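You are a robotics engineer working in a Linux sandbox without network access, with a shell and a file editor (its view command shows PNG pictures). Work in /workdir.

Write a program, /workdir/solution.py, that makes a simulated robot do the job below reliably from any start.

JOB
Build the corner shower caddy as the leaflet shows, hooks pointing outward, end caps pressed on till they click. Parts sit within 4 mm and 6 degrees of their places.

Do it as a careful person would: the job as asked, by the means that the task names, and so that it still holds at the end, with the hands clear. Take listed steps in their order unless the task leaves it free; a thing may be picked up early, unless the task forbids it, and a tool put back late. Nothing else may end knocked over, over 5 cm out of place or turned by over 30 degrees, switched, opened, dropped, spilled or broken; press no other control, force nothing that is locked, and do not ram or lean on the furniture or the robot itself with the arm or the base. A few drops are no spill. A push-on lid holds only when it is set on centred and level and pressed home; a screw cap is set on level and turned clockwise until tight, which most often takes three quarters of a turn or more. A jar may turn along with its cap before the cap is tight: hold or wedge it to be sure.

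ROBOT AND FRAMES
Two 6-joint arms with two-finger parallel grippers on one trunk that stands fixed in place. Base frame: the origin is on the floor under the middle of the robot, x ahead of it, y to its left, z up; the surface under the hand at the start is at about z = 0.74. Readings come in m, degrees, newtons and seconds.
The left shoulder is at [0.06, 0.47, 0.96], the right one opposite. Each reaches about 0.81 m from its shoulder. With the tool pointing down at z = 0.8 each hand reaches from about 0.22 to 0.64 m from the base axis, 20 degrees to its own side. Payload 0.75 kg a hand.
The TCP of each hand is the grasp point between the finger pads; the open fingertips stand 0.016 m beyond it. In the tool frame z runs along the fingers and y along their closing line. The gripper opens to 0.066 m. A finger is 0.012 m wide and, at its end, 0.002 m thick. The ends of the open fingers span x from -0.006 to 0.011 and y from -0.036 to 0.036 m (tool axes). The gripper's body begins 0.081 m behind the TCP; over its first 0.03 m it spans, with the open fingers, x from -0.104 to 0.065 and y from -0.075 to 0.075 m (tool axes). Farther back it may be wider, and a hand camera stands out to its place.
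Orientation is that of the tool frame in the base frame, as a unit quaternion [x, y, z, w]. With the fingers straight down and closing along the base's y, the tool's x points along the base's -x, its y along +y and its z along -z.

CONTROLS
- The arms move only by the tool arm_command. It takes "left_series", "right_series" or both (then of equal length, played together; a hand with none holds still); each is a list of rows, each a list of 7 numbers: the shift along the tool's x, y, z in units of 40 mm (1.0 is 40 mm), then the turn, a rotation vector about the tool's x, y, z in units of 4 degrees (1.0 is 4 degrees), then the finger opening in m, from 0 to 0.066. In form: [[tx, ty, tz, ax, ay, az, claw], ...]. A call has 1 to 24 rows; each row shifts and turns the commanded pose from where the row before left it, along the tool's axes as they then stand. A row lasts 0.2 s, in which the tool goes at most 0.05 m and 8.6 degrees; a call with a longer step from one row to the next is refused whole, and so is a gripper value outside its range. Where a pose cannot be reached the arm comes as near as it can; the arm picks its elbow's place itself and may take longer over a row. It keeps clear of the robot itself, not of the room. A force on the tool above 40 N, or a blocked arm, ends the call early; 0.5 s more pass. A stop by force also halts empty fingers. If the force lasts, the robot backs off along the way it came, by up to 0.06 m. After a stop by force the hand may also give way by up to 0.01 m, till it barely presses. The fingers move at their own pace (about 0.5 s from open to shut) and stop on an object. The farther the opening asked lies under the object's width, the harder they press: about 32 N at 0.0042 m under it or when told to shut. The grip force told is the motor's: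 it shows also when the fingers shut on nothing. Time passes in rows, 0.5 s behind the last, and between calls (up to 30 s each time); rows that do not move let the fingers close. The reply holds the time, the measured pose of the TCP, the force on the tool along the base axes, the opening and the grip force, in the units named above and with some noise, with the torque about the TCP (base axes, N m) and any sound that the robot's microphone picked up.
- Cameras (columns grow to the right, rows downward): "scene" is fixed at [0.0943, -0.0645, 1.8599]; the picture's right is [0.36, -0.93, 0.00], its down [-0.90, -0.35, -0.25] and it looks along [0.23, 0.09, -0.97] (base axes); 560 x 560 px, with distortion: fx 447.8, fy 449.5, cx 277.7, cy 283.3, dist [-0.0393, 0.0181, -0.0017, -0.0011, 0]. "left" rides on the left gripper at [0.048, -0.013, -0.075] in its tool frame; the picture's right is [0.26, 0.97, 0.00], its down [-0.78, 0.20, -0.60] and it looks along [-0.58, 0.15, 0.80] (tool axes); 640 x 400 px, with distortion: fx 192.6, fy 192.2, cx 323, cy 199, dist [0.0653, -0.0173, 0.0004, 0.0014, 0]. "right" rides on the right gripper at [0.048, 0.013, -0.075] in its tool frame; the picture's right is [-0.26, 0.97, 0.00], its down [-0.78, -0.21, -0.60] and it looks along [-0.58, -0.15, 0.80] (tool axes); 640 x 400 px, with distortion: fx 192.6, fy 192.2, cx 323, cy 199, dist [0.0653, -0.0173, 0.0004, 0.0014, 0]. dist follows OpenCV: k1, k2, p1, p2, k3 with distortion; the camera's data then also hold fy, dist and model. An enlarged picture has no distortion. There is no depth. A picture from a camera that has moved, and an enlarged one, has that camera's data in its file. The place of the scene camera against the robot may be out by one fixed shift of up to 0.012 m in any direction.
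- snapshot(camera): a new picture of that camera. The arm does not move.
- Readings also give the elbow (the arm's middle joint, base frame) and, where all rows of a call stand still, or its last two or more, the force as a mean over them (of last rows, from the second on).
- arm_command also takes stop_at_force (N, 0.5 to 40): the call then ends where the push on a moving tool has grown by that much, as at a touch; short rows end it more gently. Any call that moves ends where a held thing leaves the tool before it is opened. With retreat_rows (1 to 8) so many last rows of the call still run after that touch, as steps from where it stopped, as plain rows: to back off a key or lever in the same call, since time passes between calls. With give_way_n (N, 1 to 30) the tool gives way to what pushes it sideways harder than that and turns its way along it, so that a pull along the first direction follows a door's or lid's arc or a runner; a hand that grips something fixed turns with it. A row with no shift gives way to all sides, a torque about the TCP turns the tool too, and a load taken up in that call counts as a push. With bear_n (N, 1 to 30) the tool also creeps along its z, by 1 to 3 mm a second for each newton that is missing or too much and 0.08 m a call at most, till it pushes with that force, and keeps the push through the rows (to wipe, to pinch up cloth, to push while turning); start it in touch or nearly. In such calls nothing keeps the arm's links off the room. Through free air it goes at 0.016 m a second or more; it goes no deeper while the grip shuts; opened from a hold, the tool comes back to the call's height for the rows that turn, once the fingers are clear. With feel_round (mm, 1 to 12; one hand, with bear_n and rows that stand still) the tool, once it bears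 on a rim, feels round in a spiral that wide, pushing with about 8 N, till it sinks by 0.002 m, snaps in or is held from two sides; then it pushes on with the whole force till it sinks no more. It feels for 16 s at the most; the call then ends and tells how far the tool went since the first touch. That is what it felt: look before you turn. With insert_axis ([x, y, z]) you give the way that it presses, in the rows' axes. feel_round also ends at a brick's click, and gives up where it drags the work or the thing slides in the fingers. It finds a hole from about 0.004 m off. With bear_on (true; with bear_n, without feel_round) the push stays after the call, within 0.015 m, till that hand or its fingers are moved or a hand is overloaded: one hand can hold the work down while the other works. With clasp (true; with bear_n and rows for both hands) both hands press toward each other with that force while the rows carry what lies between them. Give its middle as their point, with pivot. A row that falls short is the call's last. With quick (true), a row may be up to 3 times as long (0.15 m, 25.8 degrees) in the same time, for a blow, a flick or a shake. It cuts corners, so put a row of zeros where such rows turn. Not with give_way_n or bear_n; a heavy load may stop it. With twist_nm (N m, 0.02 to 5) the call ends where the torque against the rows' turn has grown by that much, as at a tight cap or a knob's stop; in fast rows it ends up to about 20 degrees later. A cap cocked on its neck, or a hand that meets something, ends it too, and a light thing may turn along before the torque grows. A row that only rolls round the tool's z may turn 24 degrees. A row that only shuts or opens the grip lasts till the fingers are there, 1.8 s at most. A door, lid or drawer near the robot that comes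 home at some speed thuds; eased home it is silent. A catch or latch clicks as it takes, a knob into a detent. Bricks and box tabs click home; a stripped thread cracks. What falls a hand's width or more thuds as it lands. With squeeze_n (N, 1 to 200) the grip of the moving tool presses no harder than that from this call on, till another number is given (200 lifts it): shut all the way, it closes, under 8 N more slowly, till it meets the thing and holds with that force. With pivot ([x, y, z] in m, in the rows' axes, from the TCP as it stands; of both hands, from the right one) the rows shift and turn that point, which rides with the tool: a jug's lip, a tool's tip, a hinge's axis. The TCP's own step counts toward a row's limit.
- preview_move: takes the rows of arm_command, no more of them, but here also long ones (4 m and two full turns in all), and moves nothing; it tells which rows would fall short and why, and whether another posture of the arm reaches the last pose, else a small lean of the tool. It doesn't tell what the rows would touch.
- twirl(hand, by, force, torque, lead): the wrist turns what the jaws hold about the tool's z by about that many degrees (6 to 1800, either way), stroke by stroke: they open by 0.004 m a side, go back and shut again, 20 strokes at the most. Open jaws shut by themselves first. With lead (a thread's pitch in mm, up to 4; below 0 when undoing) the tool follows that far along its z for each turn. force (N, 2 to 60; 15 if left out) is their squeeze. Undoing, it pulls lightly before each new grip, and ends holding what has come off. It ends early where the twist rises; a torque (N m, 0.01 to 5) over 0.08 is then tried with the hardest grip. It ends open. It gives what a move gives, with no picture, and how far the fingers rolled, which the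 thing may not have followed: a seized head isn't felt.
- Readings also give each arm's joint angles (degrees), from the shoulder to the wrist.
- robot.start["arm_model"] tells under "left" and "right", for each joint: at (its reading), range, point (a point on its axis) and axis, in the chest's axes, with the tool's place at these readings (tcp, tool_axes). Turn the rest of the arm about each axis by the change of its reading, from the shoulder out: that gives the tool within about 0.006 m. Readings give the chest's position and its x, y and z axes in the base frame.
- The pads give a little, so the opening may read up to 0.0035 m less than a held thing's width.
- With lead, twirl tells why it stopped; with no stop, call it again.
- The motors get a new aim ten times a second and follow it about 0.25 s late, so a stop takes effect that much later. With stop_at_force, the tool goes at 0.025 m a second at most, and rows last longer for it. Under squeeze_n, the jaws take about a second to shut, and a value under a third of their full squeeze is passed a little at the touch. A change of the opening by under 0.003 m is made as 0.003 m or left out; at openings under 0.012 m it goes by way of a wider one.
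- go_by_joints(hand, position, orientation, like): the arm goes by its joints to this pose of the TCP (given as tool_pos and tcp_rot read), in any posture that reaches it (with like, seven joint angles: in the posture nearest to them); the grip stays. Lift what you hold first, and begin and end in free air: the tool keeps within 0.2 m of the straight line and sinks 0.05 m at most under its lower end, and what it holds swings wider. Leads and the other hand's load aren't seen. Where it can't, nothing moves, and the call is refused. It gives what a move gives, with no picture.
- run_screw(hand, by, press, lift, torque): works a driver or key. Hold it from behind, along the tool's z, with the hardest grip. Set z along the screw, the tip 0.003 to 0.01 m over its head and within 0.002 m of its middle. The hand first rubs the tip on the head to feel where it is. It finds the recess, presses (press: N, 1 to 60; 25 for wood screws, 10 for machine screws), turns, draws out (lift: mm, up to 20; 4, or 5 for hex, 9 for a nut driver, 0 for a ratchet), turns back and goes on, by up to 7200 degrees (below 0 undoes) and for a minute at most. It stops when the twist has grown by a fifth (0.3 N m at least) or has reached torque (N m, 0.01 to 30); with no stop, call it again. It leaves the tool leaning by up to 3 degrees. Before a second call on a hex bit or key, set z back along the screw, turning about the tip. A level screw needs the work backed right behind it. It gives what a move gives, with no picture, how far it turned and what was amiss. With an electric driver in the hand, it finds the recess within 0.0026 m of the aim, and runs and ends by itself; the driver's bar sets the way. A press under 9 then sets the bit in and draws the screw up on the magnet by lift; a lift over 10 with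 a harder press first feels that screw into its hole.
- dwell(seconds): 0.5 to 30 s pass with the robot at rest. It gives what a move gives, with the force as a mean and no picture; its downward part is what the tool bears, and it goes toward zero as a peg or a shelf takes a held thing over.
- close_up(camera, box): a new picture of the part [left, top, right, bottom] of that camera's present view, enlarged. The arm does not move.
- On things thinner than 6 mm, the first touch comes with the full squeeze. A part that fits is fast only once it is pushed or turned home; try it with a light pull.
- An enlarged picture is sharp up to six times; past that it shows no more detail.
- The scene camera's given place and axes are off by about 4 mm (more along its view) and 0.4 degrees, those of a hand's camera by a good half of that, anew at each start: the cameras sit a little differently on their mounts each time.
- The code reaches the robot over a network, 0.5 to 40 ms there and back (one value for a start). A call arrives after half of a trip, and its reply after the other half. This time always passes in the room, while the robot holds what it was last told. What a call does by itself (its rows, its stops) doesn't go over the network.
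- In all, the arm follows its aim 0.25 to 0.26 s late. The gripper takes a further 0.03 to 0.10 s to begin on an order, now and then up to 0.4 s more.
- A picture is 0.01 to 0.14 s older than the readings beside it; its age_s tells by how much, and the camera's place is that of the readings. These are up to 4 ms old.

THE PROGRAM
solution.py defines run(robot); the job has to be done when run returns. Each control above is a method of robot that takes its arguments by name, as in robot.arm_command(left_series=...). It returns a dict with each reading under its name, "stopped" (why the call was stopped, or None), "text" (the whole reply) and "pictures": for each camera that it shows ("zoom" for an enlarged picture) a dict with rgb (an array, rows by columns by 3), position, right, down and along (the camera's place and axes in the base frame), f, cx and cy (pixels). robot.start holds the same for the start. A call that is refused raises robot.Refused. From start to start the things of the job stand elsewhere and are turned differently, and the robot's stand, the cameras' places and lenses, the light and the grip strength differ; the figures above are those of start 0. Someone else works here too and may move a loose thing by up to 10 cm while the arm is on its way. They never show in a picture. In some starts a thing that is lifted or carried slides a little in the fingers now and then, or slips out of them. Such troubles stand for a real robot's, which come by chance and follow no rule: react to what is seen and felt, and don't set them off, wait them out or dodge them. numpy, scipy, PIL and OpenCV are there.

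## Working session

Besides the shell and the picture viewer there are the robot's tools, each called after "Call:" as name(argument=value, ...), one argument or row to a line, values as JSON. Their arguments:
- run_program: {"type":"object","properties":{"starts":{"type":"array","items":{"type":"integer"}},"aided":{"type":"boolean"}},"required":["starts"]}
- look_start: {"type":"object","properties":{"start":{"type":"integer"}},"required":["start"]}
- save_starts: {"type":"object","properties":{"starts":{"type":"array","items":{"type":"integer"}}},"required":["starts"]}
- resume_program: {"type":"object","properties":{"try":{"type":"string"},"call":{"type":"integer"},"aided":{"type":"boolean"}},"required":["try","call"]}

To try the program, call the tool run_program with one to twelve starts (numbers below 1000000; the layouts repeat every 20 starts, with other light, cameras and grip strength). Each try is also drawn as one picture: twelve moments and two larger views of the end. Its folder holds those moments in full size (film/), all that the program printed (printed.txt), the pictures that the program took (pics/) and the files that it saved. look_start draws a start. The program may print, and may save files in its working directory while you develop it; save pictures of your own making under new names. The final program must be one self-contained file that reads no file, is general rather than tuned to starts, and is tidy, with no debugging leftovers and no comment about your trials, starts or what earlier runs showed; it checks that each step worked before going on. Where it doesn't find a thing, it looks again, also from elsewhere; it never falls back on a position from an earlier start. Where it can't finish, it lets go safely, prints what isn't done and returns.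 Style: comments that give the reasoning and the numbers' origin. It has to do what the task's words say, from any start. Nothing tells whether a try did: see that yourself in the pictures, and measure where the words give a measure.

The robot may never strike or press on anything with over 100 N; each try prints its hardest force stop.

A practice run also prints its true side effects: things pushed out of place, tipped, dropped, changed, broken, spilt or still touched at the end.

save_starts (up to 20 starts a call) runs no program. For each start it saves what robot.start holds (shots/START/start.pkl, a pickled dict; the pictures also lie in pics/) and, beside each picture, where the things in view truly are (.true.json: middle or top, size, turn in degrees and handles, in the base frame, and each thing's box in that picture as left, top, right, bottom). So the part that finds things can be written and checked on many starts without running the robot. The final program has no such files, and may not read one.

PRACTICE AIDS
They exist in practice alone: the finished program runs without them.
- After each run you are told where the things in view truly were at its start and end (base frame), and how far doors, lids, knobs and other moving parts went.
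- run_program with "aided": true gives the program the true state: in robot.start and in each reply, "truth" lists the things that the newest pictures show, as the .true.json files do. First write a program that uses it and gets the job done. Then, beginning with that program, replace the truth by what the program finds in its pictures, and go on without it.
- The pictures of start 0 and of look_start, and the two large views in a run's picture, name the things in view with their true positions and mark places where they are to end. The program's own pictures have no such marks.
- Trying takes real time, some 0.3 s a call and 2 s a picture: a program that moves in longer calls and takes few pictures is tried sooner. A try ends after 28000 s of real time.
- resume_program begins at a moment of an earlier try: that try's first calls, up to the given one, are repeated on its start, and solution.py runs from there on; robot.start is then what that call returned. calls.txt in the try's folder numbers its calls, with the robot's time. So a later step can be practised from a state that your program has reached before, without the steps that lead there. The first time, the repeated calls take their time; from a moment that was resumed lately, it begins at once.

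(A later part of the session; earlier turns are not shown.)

View /workdir/pics/m0.png

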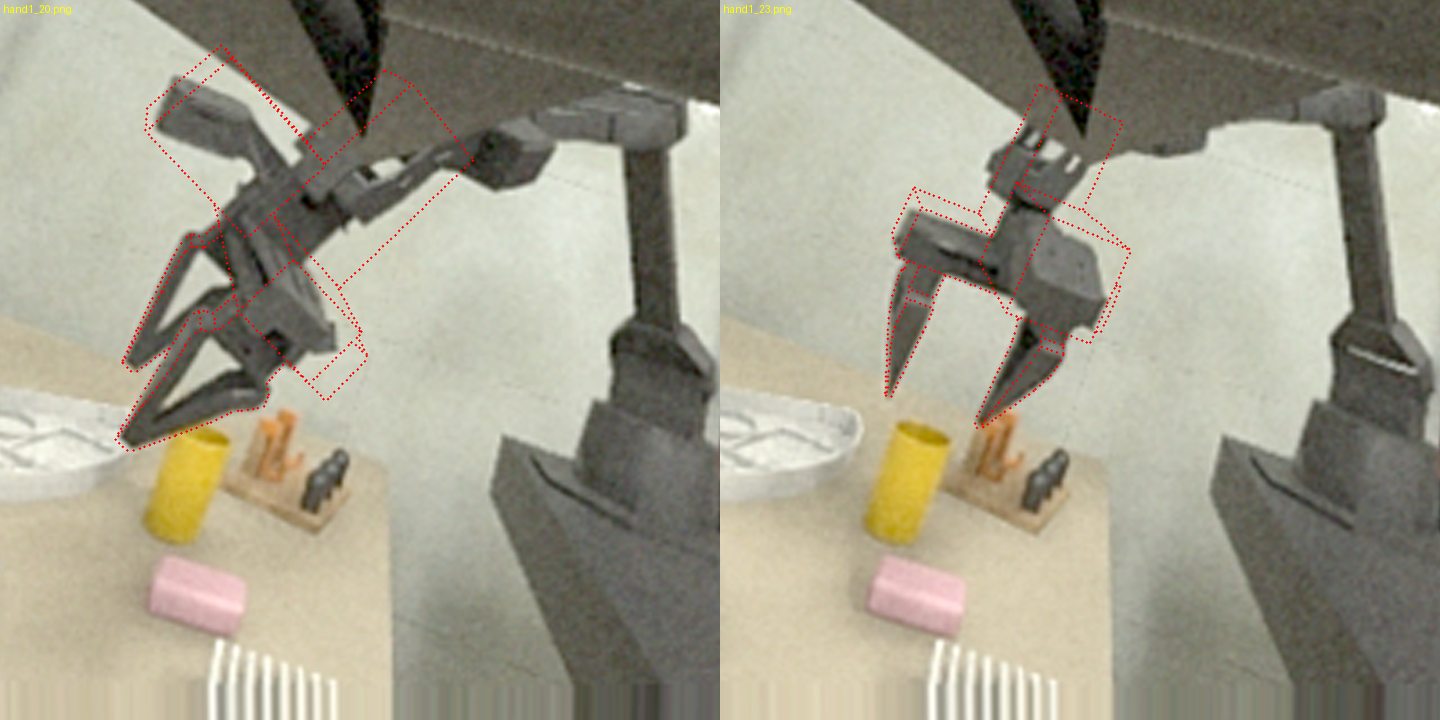

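```bash
cd /workdir
python3 - <<'EOF'
s=open('dev/s2_parts.py').read()
s=s.replace("((36, 72), (-27, 27), (-98, -66))","((26, 66), (-28, 28), (-100, -70))")
s=s.replace("PINCH = shift(z=8)  # things are taken halfway between the TCP and the fingertips","PINCH = shift(3, 0, 10)  # where things are taken: the fingertips end 6 mm farther on and 7 mm to each side")
s=s.replace("shift(x, 4, 10) for x in range(-125","shift(x, 0, 10) for x in range(-125").replace("(-31.5, 28.5)","(-30, 30)").replace("(-48, -1.3, 45.4)","(-46.7, 0, 46.7)")
open('dev/s2_parts.py','w').write(s)

s=open('dev/s5_world.py').read()
s=s.replace('''        plan = self.plan_view(view, likeness * free, np.median(cloud[:, 2]))
''','''        plan = self.plan_view(view, likeness * free, np.median(cloud[:, 2]))
        near = self.well_seen(view, self.PLAN)
''').replace("peaks = (response > 0.22) &","peaks = near & (response > 0.2) &")
s=s.replace('''    def contrast(self, view):''','''    @staticmethod
    def well_seen(view, points):
        """Near enough, and seen steeply enough, to tell the small parts apart."""
        rays = view.T[:3, 3] - points
        return (length(rays) < 0.52) & (unit(rays)[..., 2] > 0.6)

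    def contrast(self, view):''')
s=s.replace("in chosen[:3] if value > 0.6 * chosen[0][0]]","in chosen[:6] if value > 0.5 * chosen[0][0]]")
s=s.replace("""            self.estimate.restore(start)
        if results:""","""            self.estimate.restore(start)
            if results and results[-1][0] > 0.75:
                break
        if results:""")
s=s[:s.index('    def locate(self')]+'''    def locate(self, arm):
        """Take a wide picture and work out from the known things where the hand truly is."""
        view, landmarks = self.photo(arm), self.standing()
        self.age()
        start = self.estimate.save()
        if landmarks and self.match([view], landmarks, landmarks, (7, 4, 2), 0.68) < 0.45:
            self.estimate.restore(start)
        return view

    def age(self):
        """Nothing is taken to stand quite still between two looks."""
        for thing in self.standing():
            thing.loosen(spread(0.1, 0.05, 0.05, 0.1) if thing.parent else spread(0.4, 0, 0, 0.2))

    def glance(self, arm, point, tilt, heading=None):
        """Look at a point from a third of a metre. Shut fingers leave the most of the picture free."""
        heading = arm.bearing(point) if heading is None else heading
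        self.travel(arm, aimed(point, heading, tilt) @ shift(-20, 0, -300), opening=0)
        return self.locate(arm)

    def survey(self):
        """Look the table over, from more places if need be, till every part is found."""
        for arm in self.arms:
            # The fingers are always in the same place, and so tell how the camera sits on its mount.
            view = View(self.robot.start["pictures"][arm.side], arm.camera)
            self.estimate.fit([(view, [arm.fingers], [])], (8, 5, 3, 1.5))
        sought = [thing for thing in self.things if thing not in self.hooks + self.caps + self.legs]
        stops = [(0.54, 0.32, 30), (0.53, 0.02, 35), (0.36, 0.15, 15), (0.38, 0.45, 10),
                 (0.46, 0.25, 20), (0.44, -0.02, 28), (0.3, 0.05, 20), (0.62, 0.4, 35), (0.3, 0.35, 5)]
        for number, (x, y, tilt) in enumerate(stops):
            for arm, side in zip(self.arms, (1, -1)):
                if y < 0.2 and abs(self.other(arm).hand.T[1, 3]) < 0.25:
                    self.travel(self.other(arm), aimed((0.36, -side * 0.3, 1.02), side * 30, 15))
                view = self.glance(arm, (x, side * y, TABLE_Z), tilt)
                for thing in sought:
                    if not thing.known:
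                        self.find(thing, view)
                contrast, free = self.contrast(view)
                plain = free & (np.abs(contrast[..., 0]) < 0.3) & (length(contrast[..., 1:]) < 0.06)
                self.bare |= (self.plan_view(view, plain, 0) > 0.7) & self.well_seen(view, self.PLAN)
                dev.show([view], self.known(), self, 'survey')  #D
            if number >= 3 and all(thing.known for thing in sought):
                return self.sort_legs()
        raise Mishap("cannot find the " + ", ".join(thing.name for thing in sought if not thing.known))

    def sort_legs(self):
        """Tell the long legs from the short ones by trying both shapes on each peg of the rack."""
        self.glance(self.left, self.rack.T[:3, 3] + 0.05 * UP, 30, 0)
        view = self.close_up(self.left, apply(self.rack.T, [(x, 0, z) for x in (-0.135, 0.135) for z in (0, 0.134)]))
        self.match([view], self.known(), self.known())
        doubt, start, lead = spread(1.5, 0.3, 0.5, 0), self.estimate.save(), []
        for place in RACK_PLACES:
            scores = []
            for leg in (self.long_legs[0], self.short_legs[0]):
                leg.put(self.rack, self.rack.T @ place, doubt)
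                scores.append(self.match([view], [leg], [leg], (4, 2), 0.0))
                self.estimate.restore(start)
            lead.append(scores[1] - scores[0])
        dev.note('legs', np.array(lead))  #D
        for leg, number in zip(self.legs, np.argsort(lead)):
            leg.put(self.rack, self.rack.T @ RACK_PLACES[number], doubt)
            leg.known = True
        self.match([view], self.known(), self.legs, enough=0.0)
        dev.show([view], self.known(), self, 'legs')  #D
        dev.compare(self)  #D

    def forearm(self, arm, q):
        """Points along the axis of the forearm, which is 60 mm thick."""
        frames = arm.frames(q)
        return np.linspace(frames[2][:3, 3], frames[3][:3, 3], 16)

    def obstacles(self, arm, without=None, arms=True):
        """A search tree over all that this arm could run into, but for the table."""
        clouds = [apply(thing.T, thing.cloud) for thing in self.standing() if thing is not without]
        if arms:
            other = self.other(arm)
            clouds += [apply(other.hand.T, np.r_[HAND_CLOUD, finger_cloud(other.width)])]
            clouds += [self.forearm(other, other.q) + step for step in 0.03 * np.r_[np.eye(3), -np.eye(3)]]
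        return cKDTree(np.concatenate(clouds))

    def travel(self, arm, T, opening=None):
        """Rise, swing over at the least height that clears everything, and come down to T."""
        obstacles, best = self.obstacles(arm), (-np.inf, None)
        cloud = np.r_[HAND_CLOUD, finger_cloud(arm.width)[::3], finger_cloud(opening or arm.width)[::3]]
        if arm.held:
            cloud = np.r_[cloud, apply(inv(arm.hand.T) @ arm.held.T, arm.held.cloud[::4])]

        def raised(start, height):
            start = pose(max(0.02, height - start[2, 3]) * UP) @ start
            inward = pose(0.01 * unit((arm.shoulder - start[:3, 3]) * [1, 1, 0]))
            for _ in range(15):
                if arm.joints_for(start)[2] < LOWEST[2]:
                    start = inward @ start
            return start

        lowest = min(arm.hand.T[2, 3], T[2, 3])
        for height in np.arange(lowest, max(lowest + 0.01, 1.17), 0.025):
            over = raised(arm.hand.T, height), raised(T, height)
            ends = [arm.joints_for(end) for end in over]
            least = np.inf
            for q in np.linspace(*ends, 2 + int(np.abs(ends[1] - ends[0]).max() / 2.5)):
                least = min(least, room(obstacles, apply(arm.frames(q)[-1] @ arm.hand.offset, cloud)),
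                            room(obstacles, self.forearm(arm, q), 60) - 30)
                if least <= best[0]:
                    break
            if least > best[0]:
                best = least, over
            if least > 22:
                break
        dev.note('  travel', arm.side, T[:3, 3], 'room', best[0], 'via', best[1][0][2, 3], best[1][1][2, 3], arm.joints_for(T).round())  #D
        if best[0] < 6:
            raise Mishap(f"no free way for the {arm.side} arm")
        first, last = best[1]
        arm.go([*(between(arm.hand.T, first, k / 4) for k in range(1, 5)),
                *(between(last, T, k / 4) for k in range(5))], 24 if arm.held else 36, opening)
'''
s=s.replace('''        self.short_legs = [self.add("short leg", leg_solids(SHORT_LEG), 0) for _ in range(3)]
''','''        self.short_legs = [self.add("short leg", leg_solids(SHORT_LEG), 0) for _ in range(3)]
        self.legs = self.long_legs + self.short_legs
        self.bare = np.zeros(self.PLAN.shape[:2], bool)
''')
s=s.replace('''def outline(view, bodies):''','''HAND_CLOUD = surface(HAND, 12)
FINGER_CLOUD = surface(finger_solids(0)[:1], 4)


def finger_cloud(opening):
    one = FINGER_CLOUD + [0, opening * MM / 2, 0]
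    return np.r_[one, one * [1, -1, 1]]


def room(obstacles, points, most=25.0):
    """The gap (mm) between these points and the obstacles or the table."""
    gap = obstacles.query(points, distance_upper_bound=most * MM)[0].min()
    return min(gap / MM, (points[:, 2].min() - TABLE_Z) / MM, most)


def outline(view, bodies):''')
open('dev/s5_world.py','w').write(s)
EOF
cat > dev/s6_task.py <<'EOF'


# ---------------------------------------------------------------------------
# Handling: ways to hold each part, and picking it up and setting it down
# ---------------------------------------------------------------------------

class Hold:
    """A way to hold a part. The fingers close level, over (x, y) of the part, and their tips come
    down to the given height on it. A tilt gives reach and lets the camera see under the part."""

    def __init__(self, x, y, tips, heading, tilt, width, opening, cost):
        pinch = np.array([x, y, tips + 6 * np.cos(tilt * DEG) + 7 * abs(np.sin(tilt * DEG))]) * MM
        self.tool = aimed(pinch, heading, tilt) @ inv(PINCH)
        self.tips, self.width, self.opening, self.cost = tips, width, opening, cost
        self.text = (round(x), round(y), heading, tilt)  #D


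def holds(thing):
    name, found = thing.name, []

    def add(x, y, tips, heading, width, opening, best_tilt, cost=0.0, tilts=range(0, 51, 10)):
        found.extend(Hold(x, y, tips, heading, tilt, width, opening, cost + ((tilt - best_tilt) / 20) ** 2)
                     for tilt in tilts)

    if name in ("base", "hook shelf", "soap shelf"):
        # By a straight wall, where that passes nearest to the tray's centre of mass.
        for side in (1, -1):
            x, y = apply(shift(0, TRAY_CORNER) @ turn("z", 45 * side), [-side * TRAY_WALL / 2 * MM, -0.08, 0])[:2] / MM
            add(x, y, TRAY_FLOOR + 2 + (BASE_FEET if name == "base" else 0), 90 + 45 * side, TRAY_WALL, 18, 20)
    elif name.endswith("leg"):
        add(0, 0, thing.height - SPIGOT - 32, 0, 20, 36, 30, tilts=range(10, 61, 10))
    elif name == "end cap":
        add(0, 0, 14, 0, 22, 36, 25)
    elif name == "hook":
        for heading, width in ((90, 14), (0, 22), (180, 22)):
            add(0, -3.7, 2, heading, width, width + 14, 10)
    elif name == "brush pot":
        add(0, 0, 45, 0, 51, WIDE_OPEN, 25)
    elif name == "drain grid":
        # By the ends of a fin. The farther off the middle, the more room is left beside the pot.
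        for fin in (4.7, 14.2, 23.6):
            add(-fin, 0, 14, 0, 46, 58, 25, fin / 10)
    elif name == "soap":
        for back in (0, 8, 16):
            add(-back, 0, 3.5, 0, 40, 54, 25, back / 10)
    else:
        add(0, 0, 9, 0, 56, WIDE_OPEN, 20)
    return found


def lifted(T, millimetres):
    return shift(z=millimetres) @ T


def deviation(thing, goal):
    """How far a thing is from a pose: sideways and upward in mm, and its lean and turn in degrees."""
    error = inv(goal) @ thing.T
    return np.array([length(error[:2, 3]) / MM, error[2, 3] / MM, tilt_of(error),
                     abs(wrap(yaw_of(error), thing.period)) if thing.period else 0.0])


class Fitter:
    def __init__(self, bench):
        self.bench = bench

    def stand_by(self, arm, height):
        """Keep out of the other hand's way, looking at the work from the side."""
        point = np.r_[self.site[:2, 3], height + 0.02]
        heading = arm.bearing(point) + (-27 if arm is self.bench.left else 27)
        T = aimed(point, heading, 48) @ shift(-10, 0, -300)
        if length(T[:3, 3] - arm.hand.T[:3, 3]) > 0.05:
            self.bench.travel(arm, T, opening=0)

    def choose(self, thing, goal, arms):
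        """The best arm and hold to take a thing to a goal, and its turns on itself at both ends."""
        obstacles, options = self.bench.obstacles(None, thing, arms=False), []
        turns = [turn("z", angle) for angle in range(0, 360, thing.period or 15)]
        own = cKDTree(thing.cloud + UP)

        def trouble(arm, T, opening):
            q = arm.joints_for(T)
            ease = min(arm.ease(T), arm.ease(lifted(T, 45)) + 6)
            if ease < 1:
                return np.inf
            gap = min(min(room(obstacles, apply(lifted(T, up), finger_cloud(opening))),
                          room(obstacles, apply(lifted(T, up), HAND_CLOUD)) - 3) for up in (0, 25, 55, 90))
            return np.inf if gap < 1.8 else 12 / gap + 15 / (ease + 3) + (q[3] / 90) ** 2 + (q[5] / 120) ** 2

        for arm in arms:
            for hold in holds(thing):
                if room(own, apply(hold.tool, HAND_CLOUD) + UP) < 7:
                    continue
                places = [trouble(arm, goal @ t @ hold.tool, hold.width + 5) for t in turns]
                if min(places) < np.inf:
                    picks = [trouble(arm, thing.T @ t @ hold.tool, hold.opening) for t in turns]
                    options.append((hold.cost + min(picks) + min(places), arm, hold,
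                                    turns[np.argmin(picks)], turns[np.argmin(places)]))
        best = min(options, key=lambda option: option[0], default=[np.inf])
        if best[0] == np.inf:
            raise Mishap(f"no way to hold the {thing.name}")
        dev.note(' choose', thing.name, best[0], best[1].side, best[2].text)  #D
        return best[1:]

    def inspect(self, thing, arms, extra=(), tag=""):
        """Close looks at a thing, and at some more points, from these hands. Returns how well they agree."""
        points = np.concatenate([apply(thing.T, thing.cloud[::5]), *extra])
        views = [self.bench.close_up(arm, points) for arm in arms]
        self.bench.age()
        dev.snap(self.bench, tag, (views, thing))  #D
        agreement = self.bench.match(views, self.bench.known(), [thing], enough=0.7)
        dev.show(views, self.bench.known(), self.bench, tag + ' ' + thing.name)  #D
        dev.compare(self.bench, [thing])  #D
        return agreement

    def pick(self, thing, goal, arms):
        """Grip a thing so that it can be set at the goal. Returns the arm, the hold and the turn at the goal."""
        bench = self.bench
        arm, hold, turned, final_turn = self.choose(thing, goal, arms)
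        self.stand_by(bench.other(arm), goal[2, 3])
        clear = max(0.0, apply(thing.T, thing.cloud)[:, 2].max()
                    - apply(thing.T @ turned @ hold.tool, finger_cloud(0))[:, 2].min()) / MM
        bench.travel(arm, lifted(thing.T @ turned @ hold.tool, clear + 20), hold.opening)
        thing.loosen(spread(1.5, 0.2, 0.2, 1.5))
        if self.inspect(thing, [arm], tag="pick") < 0.3:
            raise Mishap(f"the {thing.name} is not where it was")
        T = thing.T @ turned @ hold.tool
        arm.settle(lifted(T, clear + 5), PINCH[:3, 3], 0.8)
        arm.slide(lifted(T, 4))
        arm.slide(lifted(T, -np.clip(arm.miss(lifted(T, 4), PINCH[:3, 3])[2], -3, 3)))
        dev.note('  at grasp', arm.miss(T, PINCH[:3, 3]))  #D
        arm.set_fingers(0)
        dev.note('  width', arm.width, hold.width, arm.miss(T, PINCH[:3, 3]), arm.reply[arm.side + '_gripper_force'])  #D
        if not max(1.0, hold.width - 5) < arm.width < hold.width + 3:
            raise Mishap(f"the fingers missed the {thing.name}")
        # The pads centre the thing and turn it square to them; along them it stays as it was.
        slip = to_vector(inv(arm.hand.T @ PINCH) @ T @ PINCH) * [1, 0, 1, 0, 1, 0]
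        arm.grip.put(arm.hand, arm.hand.T @ PINCH @ from_vector(slip), IN_GRIP)
        thing.put(arm.grip, arm.grip.T @ inv(hold.tool @ PINCH), np.zeros(6))
        arm.held, thing.fitted = thing, False
        return arm, hold, final_turn

    @staticmethod
    def tool_for(arm, T):
        """Where the tool has to be for what it holds to be at T."""
        return T @ inv(arm.held.T) @ arm.hand.T

    def lower(self, arm, goal, start, end):
        """Lower the held thing between two heights over its goal, till something bears it.
        The joints give, so a few millimetres of lag are a few newtons. Returns the height reached."""
        T, point = self.tool_for(arm, goal), (inv(arm.hand.T) @ arm.held.T)[:3, 3]
        lag = arm.miss(T, point)[2] - start
        for height in np.linspace(start, end, 2 + int((start - end) / 3.5))[1:]:
            arm.follow([arm.joints_for(lifted(T, height))])
            dev.note('    lower', height, arm.miss(T, point), arm.reply[arm.side + '_wrist_force'])  #D
            if arm.miss(T, point)[2] - height > lag + 3:
                break
        return arm.miss(T, point)[2]

    def let_go(self, arm, parent=None):
        thing, arm.held = arm.held, None
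        thing.put(parent, thing.T, spread(1.5, 2, 1.5, 2))
        arm.relax()
        arm.set_fingers(arm.width + 7)
        clear = apply(thing.T, thing.cloud)[:, 2].max() - apply(arm.hand.T, finger_cloud(0))[:, 2].min()
        arm.slide(lifted(arm.hand.T, clear / MM + 20))

    def carry(self, thing, goal, depth, arms, drop=0.0):
        """Take a thing to a goal (a function, as each look tells its place better) and lower it
        into its seat, which it enters by depth (mm). Returns the arm, which still holds it."""
        arm, hold, turned = self.pick(thing, lifted(goal(), drop), arms)
        arm.slide(lifted(arm.hand.T, 25), 6)
        self.bench.travel(arm, self.tool_for(arm, lifted(goal() @ turned, depth + 22)))
        foot = thing.cloud[thing.cloud[:, 2] < 0.01]
        arm.grip.loosen(IN_GRIP)
        for attempt in range(8):
            self.inspect(thing, self.bench.arms if depth else [arm], [apply(goal(), foot)], "hover")
            over = lifted(goal() @ turned, depth + 3)
            dev.note('  hover', deviation(thing, over), 'grip', to_vector(arm.grip.anchor @ arm.grip.offset @ inv(PINCH)) / spread(1, 1, 1, 1), 'width', arm.width)  #D
            if attempt and np.all(np.abs(deviation(thing, over)) < [0.8, 2, 1.5, 1]):
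                reached = self.lower(arm, goal() @ turned, depth + 3, drop or -3)
                if reached < max(depth / 2, 3):
                    return arm
            arm.settle(self.tool_for(arm, over), (inv(arm.hand.T) @ thing.T)[:3, 3])
            arm.grip.loosen(IN_GRIP / 3)
        raise Mishap(f"the {thing.name} does not go in")

    def fit(self, thing, goal, depth, drop=0.0):
        dev.note('FIT', thing.name)  #D
        dev.snap(self.bench, 'step', self)  #D
        arm = self.carry(thing, goal, depth, self.bench.arms, drop)
        if thing in self.bench.caps:
            self.press(arm)
        self.let_go(arm, self.bench.base)
        self.bench.base.loosen(spread(1, 0, 0, 0.5))
        agreement = self.inspect(thing, self.bench.arms, tag="check")
        dev.note('  CHECK', thing.name, agreement, deviation(thing, goal()))  #D
        if np.any(np.abs(deviation(thing, goal())) > [3, 3, 4, 4]):
            raise Mishap(f"the {thing.name} does not sit right")
        thing.fitted = True

    def press(self, arm):
        rest = arm.q
        push = arm.jacobian(rest)[:3].T @ (arm.hand.T[:3, :3].T @ -UP) / STIFFNESS / DEG
        start = arm.hand.T
        for force in range(6, 37, 4):
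            arm.follow([rest + force * push] * 2)
            dev.note('    press', force, arm.miss(start, PINCH[:3, 3]), arm.reply[arm.side + '_wrist_force'])  #D
            if "click" in arm.reply["text"]:
                break

    def footprint(self, points, margin):
        """The cells of the plan within a margin (mm) of the outline round these points."""
        plan = self.bench.PLAN
        outside = np.ones(plan.shape[:2], np.uint8)
        cells = np.round((points - plan[0, 0])[:, 1::-1] / 0.004).astype(np.int32)
        cv2.fillConvexPoly(outside, cv2.convexHull(cells), 0)
        return cv2.distanceTransform(outside, cv2.DIST_L2, 5) * 4 <= margin

    def choose_site(self):
        """Where to build: midway between the arms and as near as the table and the fixed things allow."""
        bench = self.bench
        front = min(apply(thing.T, thing.cloud)[:, 0].min() for thing in bench.things)
        staying = [bench.rack, bench.board, bench.hook_shelf, bench.soap_shelf]
        obstacles = cKDTree(np.concatenate([apply(thing.T, thing.cloud) for thing in staying]) + UP)

        def cost(T):
            gaps = [room(obstacles, apply(between(bench.base.T, T, k / 4), bench.base.cloud[::8]) + UP, 40) for k in range(1, 5)]
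            return T[0, 3] + 1.3 * abs(T[1, 3]) + 0.01 * (max(0, 32 - gaps[-1]) + max(0, 20 - min(gaps)))

        nearest = max(0.39, front + 0.09)
        self.site = min((pose((nearest + x, y, TABLE_Z)) @ turn("z", -90) for x in np.arange(0, 0.07, 0.01)
                         for y in np.arange(-0.06, 0.061, 0.01)), key=cost)
        dev.note('site', self.site[:3, 3] * 1000, cost(self.site))  #D

    def in_the_way(self):
        """The cells in which the middle of a small part would hinder the base, or be hard to get at later."""
        base = self.bench.base
        there = apply(self.site, base.cloud)
        return self.footprint(there, 100) | self.footprint(np.r_[there, apply(base.T, base.cloud)], 60)

    def put_aside(self, thing):
        bench = self.bench
        dev.note('ASIDE', thing.name)  #D
        dev.snap(self.bench, 'step', self)  #D
        taken = ~cv2.morphologyEx(bench.bare.astype(np.uint8), cv2.MORPH_CLOSE, np.ones((5, 5))).astype(bool)
        for other in bench.things:
            if other is not thing:
                taken |= self.footprint(apply(other.T, other.cloud), 8 + other.height / 4)
        spots, forbidden = [], self.in_the_way()
        for yaw in range(-90, 90, 30):
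            # The fingers need 20 mm on each long side.
            shape = np.zeros((51, 51), np.uint8)
            widened = apply(turn("z", yaw), np.r_[thing.cloud + [0, 0.02, 0], thing.cloud - [0, 0.02, 0]])
            cv2.fillConvexPoly(shape, cv2.convexHull(np.round(widened[:, 1::-1] / 0.004).astype(np.int32) + 25), 1)
            free = (cv2.dilate(taken.astype(np.uint8), shape) == 0) & ~forbidden
            spots += [pose(point) @ turn("z", yaw) for point in bench.PLAN[::2, ::2][free[::2, ::2]]]
        for arm in sorted(bench.arms, key=lambda arm: length(arm.shoulder - thing.T[:3, 3])):
            def cost(T):
                return (length(T[:3, 3] - thing.T[:3, 3]) + 2 * abs(length((T[:3, 3] - arm.shoulder)[:2]) - 0.4)
                        + abs(wrap(yaw_of(T) - arm.bearing(T[:3, 3]), 180)) / 900)
            tried = []
            for T in sorted(spots, key=cost):
                if len(tried) < 6 and all(length(T[:3, 3] - point) > 0.04 for point in tried):
                    tried.append(T[:3, 3])
                    try:
                        self.choose(thing, T, [arm])
                    except Mishap:
                        continue
                    dev.note('  spot', T[:3, 3], yaw_of(T))  #D
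                    self.pick(thing, T, [arm]) if False else None  #D
                    arm, hold, turned = self.pick(thing, T, [arm])
                    arm.slide(lifted(arm.hand.T, 25), 6)
                    bench.travel(arm, self.tool_for(arm, lifted(T @ turned, 20)))
                    self.inspect(thing, [arm], tag="hover")
                    arm.settle(self.tool_for(arm, lifted(T @ turned, 4)), within=3)
                    self.lower(arm, T @ turned, 4, -2)
                    self.let_go(arm)
                    thing.put(None, flat(thing.T), spread(2, 0.2, 0.1, 3))
                    self.inspect(thing, [arm], tag="check")
                    return
        raise Mishap(f"no room to put the {thing.name} aside")

    def draw_base(self):
        """The base is too heavy to lift by its rim, so it is slid along the table."""
        base = self.bench.base
        dev.note('BASE')  #D
        dev.snap(self.bench, 'step', self)  #D
        arm, hold, _ = self.pick(base, self.site, self.bench.arms)
        T = self.tool_for(arm, self.site)
        T[2, 3] = arm.hand.T[2, 3]
        arm.slide(T, 10)
        for _ in range(3):
            dev.note('  base', deviation(base, self.site), arm.joints_for(T) - arm.q)  #D
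            arm.follow(np.linspace(arm.wish, arm.wish + 0.8 * (arm.joints_for(T) - arm.q), 4)[1:])
        self.let_go(arm)
        base.put(None, flat(base.T), spread(6, 0.2, 0.1, 4))
        self.inspect(base, self.bench.arms, tag="check")
        dev.note('  CHECK base', deviation(base, self.site))  #D
        base.fitted = True

    def build(self):
        bench, base = self.bench, self.bench.base

        def on(parent, *place):
            return lambda: parent.T @ shift(*place)

        def upon(leg, height):
            return lambda: pose(apply(leg.T, np.array([0, 0, leg.height]) * MM) - height * MM * UP, base.T[:3, :3])

        def at(things, post):
            return min((thing for thing in things if thing.fitted),
                       key=lambda thing: length((inv(base.T) @ thing.T)[:2, 3] / MM - post))

        def fit(things, number, *how):
            if sum(thing.fitted for thing in things) <= number:
                loose = [thing for thing in things if not thing.fitted]
                self.fit(min(loose, key=lambda thing: length(thing.T[:3, 3] - base.T[:3, 3])), *how)

        if not base.fitted:
            for thing in (bench.pot, bench.soap, bench.grid, bench.soap_pan, bench.drip_pan):
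                if (self.in_the_way() & self.footprint(thing.T[None, :3, 3], 0)).any():
                    self.put_aside(thing)
            self.draw_base()
        fit([bench.drip_pan], 0, on(base, 0, DRIP_SEAT_Y, BASE_FEET + TRAY_FLOOR), 6)
        for number, post in enumerate(POSTS):
            fit(bench.long_legs, number, on(base, *post, PAD_TOP), PEG_TOP - PAD_TOP)
        fit([bench.hook_shelf], 0, on(base, 0, 0, PAD_TOP + LONG_LEG), SPIGOT)
        for number, socket in enumerate(SOCKETS):
            fit(bench.hooks, number, lambda: bench.hook_shelf.T @ socket, HOOK_PIN)
        for number, post in enumerate(POSTS):
            fit(bench.short_legs, number, upon(at(bench.long_legs, post), 16), 16)
        fit([bench.soap_shelf], 0, on(base, 0, 0, PAD_TOP + LONG_LEG + BUSH_TOP + SHORT_LEG), SPIGOT)
        for number, post in enumerate(POSTS):
            fit(bench.caps, number, upon(at(bench.short_legs, post), 16), 16)
        fit([bench.soap_pan], 0, on(bench.soap_shelf, 0, SOAP_SEAT_Y, TRAY_FLOOR), 6)
        fit([bench.pot], 0, on(bench.soap_shelf, 0, POT_SEAT_Y, TRAY_FLOOR), 6)
        fit([bench.grid], 0, on(bench.soap_pan, 0, 0, PAN_FLOOR), 18, 5)
        fit([bench.soap], 0, on(bench.soap_pan, 0, 0, PAN_FLOOR + GRID_HEIGHT), 1)


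def run(robot):
    bench = Bench(robot)
    bench.survey()
    fitter = Fitter(bench)
    fitter.choose_site()
    fitter.build()
EOF
python3 - <<'EOF'
s=open('/workdir/dev/s6_task.py').read()
s=s.replace('''                    self.pick(thing, T, [arm]) if False else None  #D
''','')
s=s.replace('''class Hold:''','''# A held part may slide and swivel along the pads, but hardly across them.
IN_GRIP = np.array([2.5 * MM, 0.6 * MM, 2.5 * MM, 2 * DEG, 5 * DEG, 2 * DEG])


class Hold:''')
open('/workdir/dev/s6_task.py','w').write(s)
s=open('/workdir/dev/s5_world.py').read()
s=s.replace("        self.known = self.fitted = False","        self.height = max(solid.vertices[:, 2].max() for solid in solids) / MM\n        self.known = self.fitted = False")
open('/workdir/dev/s5_world.py','w').write(s)
s=open('/workdir/dev/wrapper.py').read()
s=s.replace("    try: m.run(harness.Recorder(robot,m.dev))","""    try:
        if robot.start['t']>0:
            path=open('/workdir/dev/resume.txt').read().strip();n=int(os.path.basename(path)[:4]);R=harness.Recorder(robot,m.dev,n)
            R.start=harness.pickle.load(open('/workdir/shots/0/start.pkl','rb'))
            bench,fitter=m.dev.unsnap(path,R);fitter.build()
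        else: m.run(harness.Recorder(robot,m.dev))""").replace("robot.start['t']>0","robot.start.get('t',1)>0")
open('/workdir/dev/wrapper.py','w').write(s)
EOF
cd /workdir; python3 build.py
```

```text
(no output)
```

Call:
run_program(
  starts=[3],
  aided=true,
)

```text
start 3: the program crashed; ended at 75 s after 42 calls; force stops 0; side effects: none; picture: runs/012_start3/film.png
truly, at the start (base frame, m): caddy base middle [0.573, -0.04, 0.753], turned -87.0 degrees; hook shelf middle [0.569, 0.285, 0.75], turned -84.0 degrees; soap shelf middle [0.585, -0.364, 0.75], turned -86.0 degrees; long leg middle [0.389, 0.417, 0.812], turned -83.0 degrees; short leg middle [0.395, 0.367, 0.797], turned -83.0 degrees; long leg middle [0.406, 0.268, 0.812], turned -83.0 degrees; short leg middle [0.401, 0.318, 0.797], turned -83.0 degrees; long leg middle [0.412, 0.218, 0.812], turned -83.0 degrees; short leg middle [0.418, 0.169, 0.797], turned -83.0 degrees; flannel hook middle [0.41, -0.423, 0.777], turned -107.0 degrees; flannel hook middle [0.392, -0.48, 0.777], turned -107.0 degrees; drip pan middle [0.39, 0.069, 0.751], turned -7.0 degrees; soap pan middle [0.394, -0.018, 0.75], turned 14.0 degrees; drain grid middle [0.362, -0.109, 0.752], turned 0.0 degrees; rose soap middle [0.394, -0.184, 0.75], turned -7.0 degrees; brush pot middle [0.414, -0.302, 0.775], turned -86.0 degrees
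truly, at the end (base frame, m): caddy base middle [0.573, -0.04, 0.753], turned -87.0 degrees; hook shelf middle [0.569, 0.285, 0.75], turned -84.0 degrees; soap shelf middle [0.585, -0.364, 0.75], turned -86.0 degrees; long leg middle [0.389, 0.417, 0.812], turned -83.0 degrees; short leg middle [0.395, 0.367, 0.797], turned -83.0 degrees; long leg middle [0.406, 0.268, 0.812], turned -83.0 degrees; short leg middle [0.401, 0.318, 0.797], turned -83.0 degrees; long leg middle [0.412, 0.218, 0.812], turned -83.0 degrees; short leg middle [0.418, 0.169, 0.797], turned -83.0 degrees; flannel hook middle [0.41, -0.423, 0.777], turned -107.0 degrees; flannel hook middle [0.392, -0.48, 0.777], turned -107.0 degrees; drip pan middle [0.39, 0.069, 0.751], turned -7.0 degrees; soap pan middle [0.394, -0.018, 0.75], turned 14.0 degrees; drain grid middle [0.362, -0.109, 0.752], turned 0.0 degrees; rose soap middle [0.466, -0.23, 0.75], turned 60.0 degrees; brush pot middle [0.414, -0.302, 0.775], turned -86.0 degrees
Traceback (most recent call last):
  File "solution.py", line 14, in run
    else: m.run(harness.Recorder(robot,m.dev))
          ~~~~~^^^^^^^^^^^^^^^^^^^^^^^^^^^^^^^
  File "/tmp/caddy_2400.py", line 1493, in run
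    fitter.build()
    ~~~~~~~~~~~~^^
  File "/tmp/caddy_2400.py", line 1469, in build
    self.put_aside(thing)
    ~~~~~~~~~~~~~~^^^^^^^
  File "/tmp/caddy_2400.py", line 1425, in put_aside
    thing.put(None, flat(thing.T), spread(2, 0.2, 0.1, 3))
                    ^^^^
NameError: name 'flat' is not defined. Did you mean: 'float'?
```

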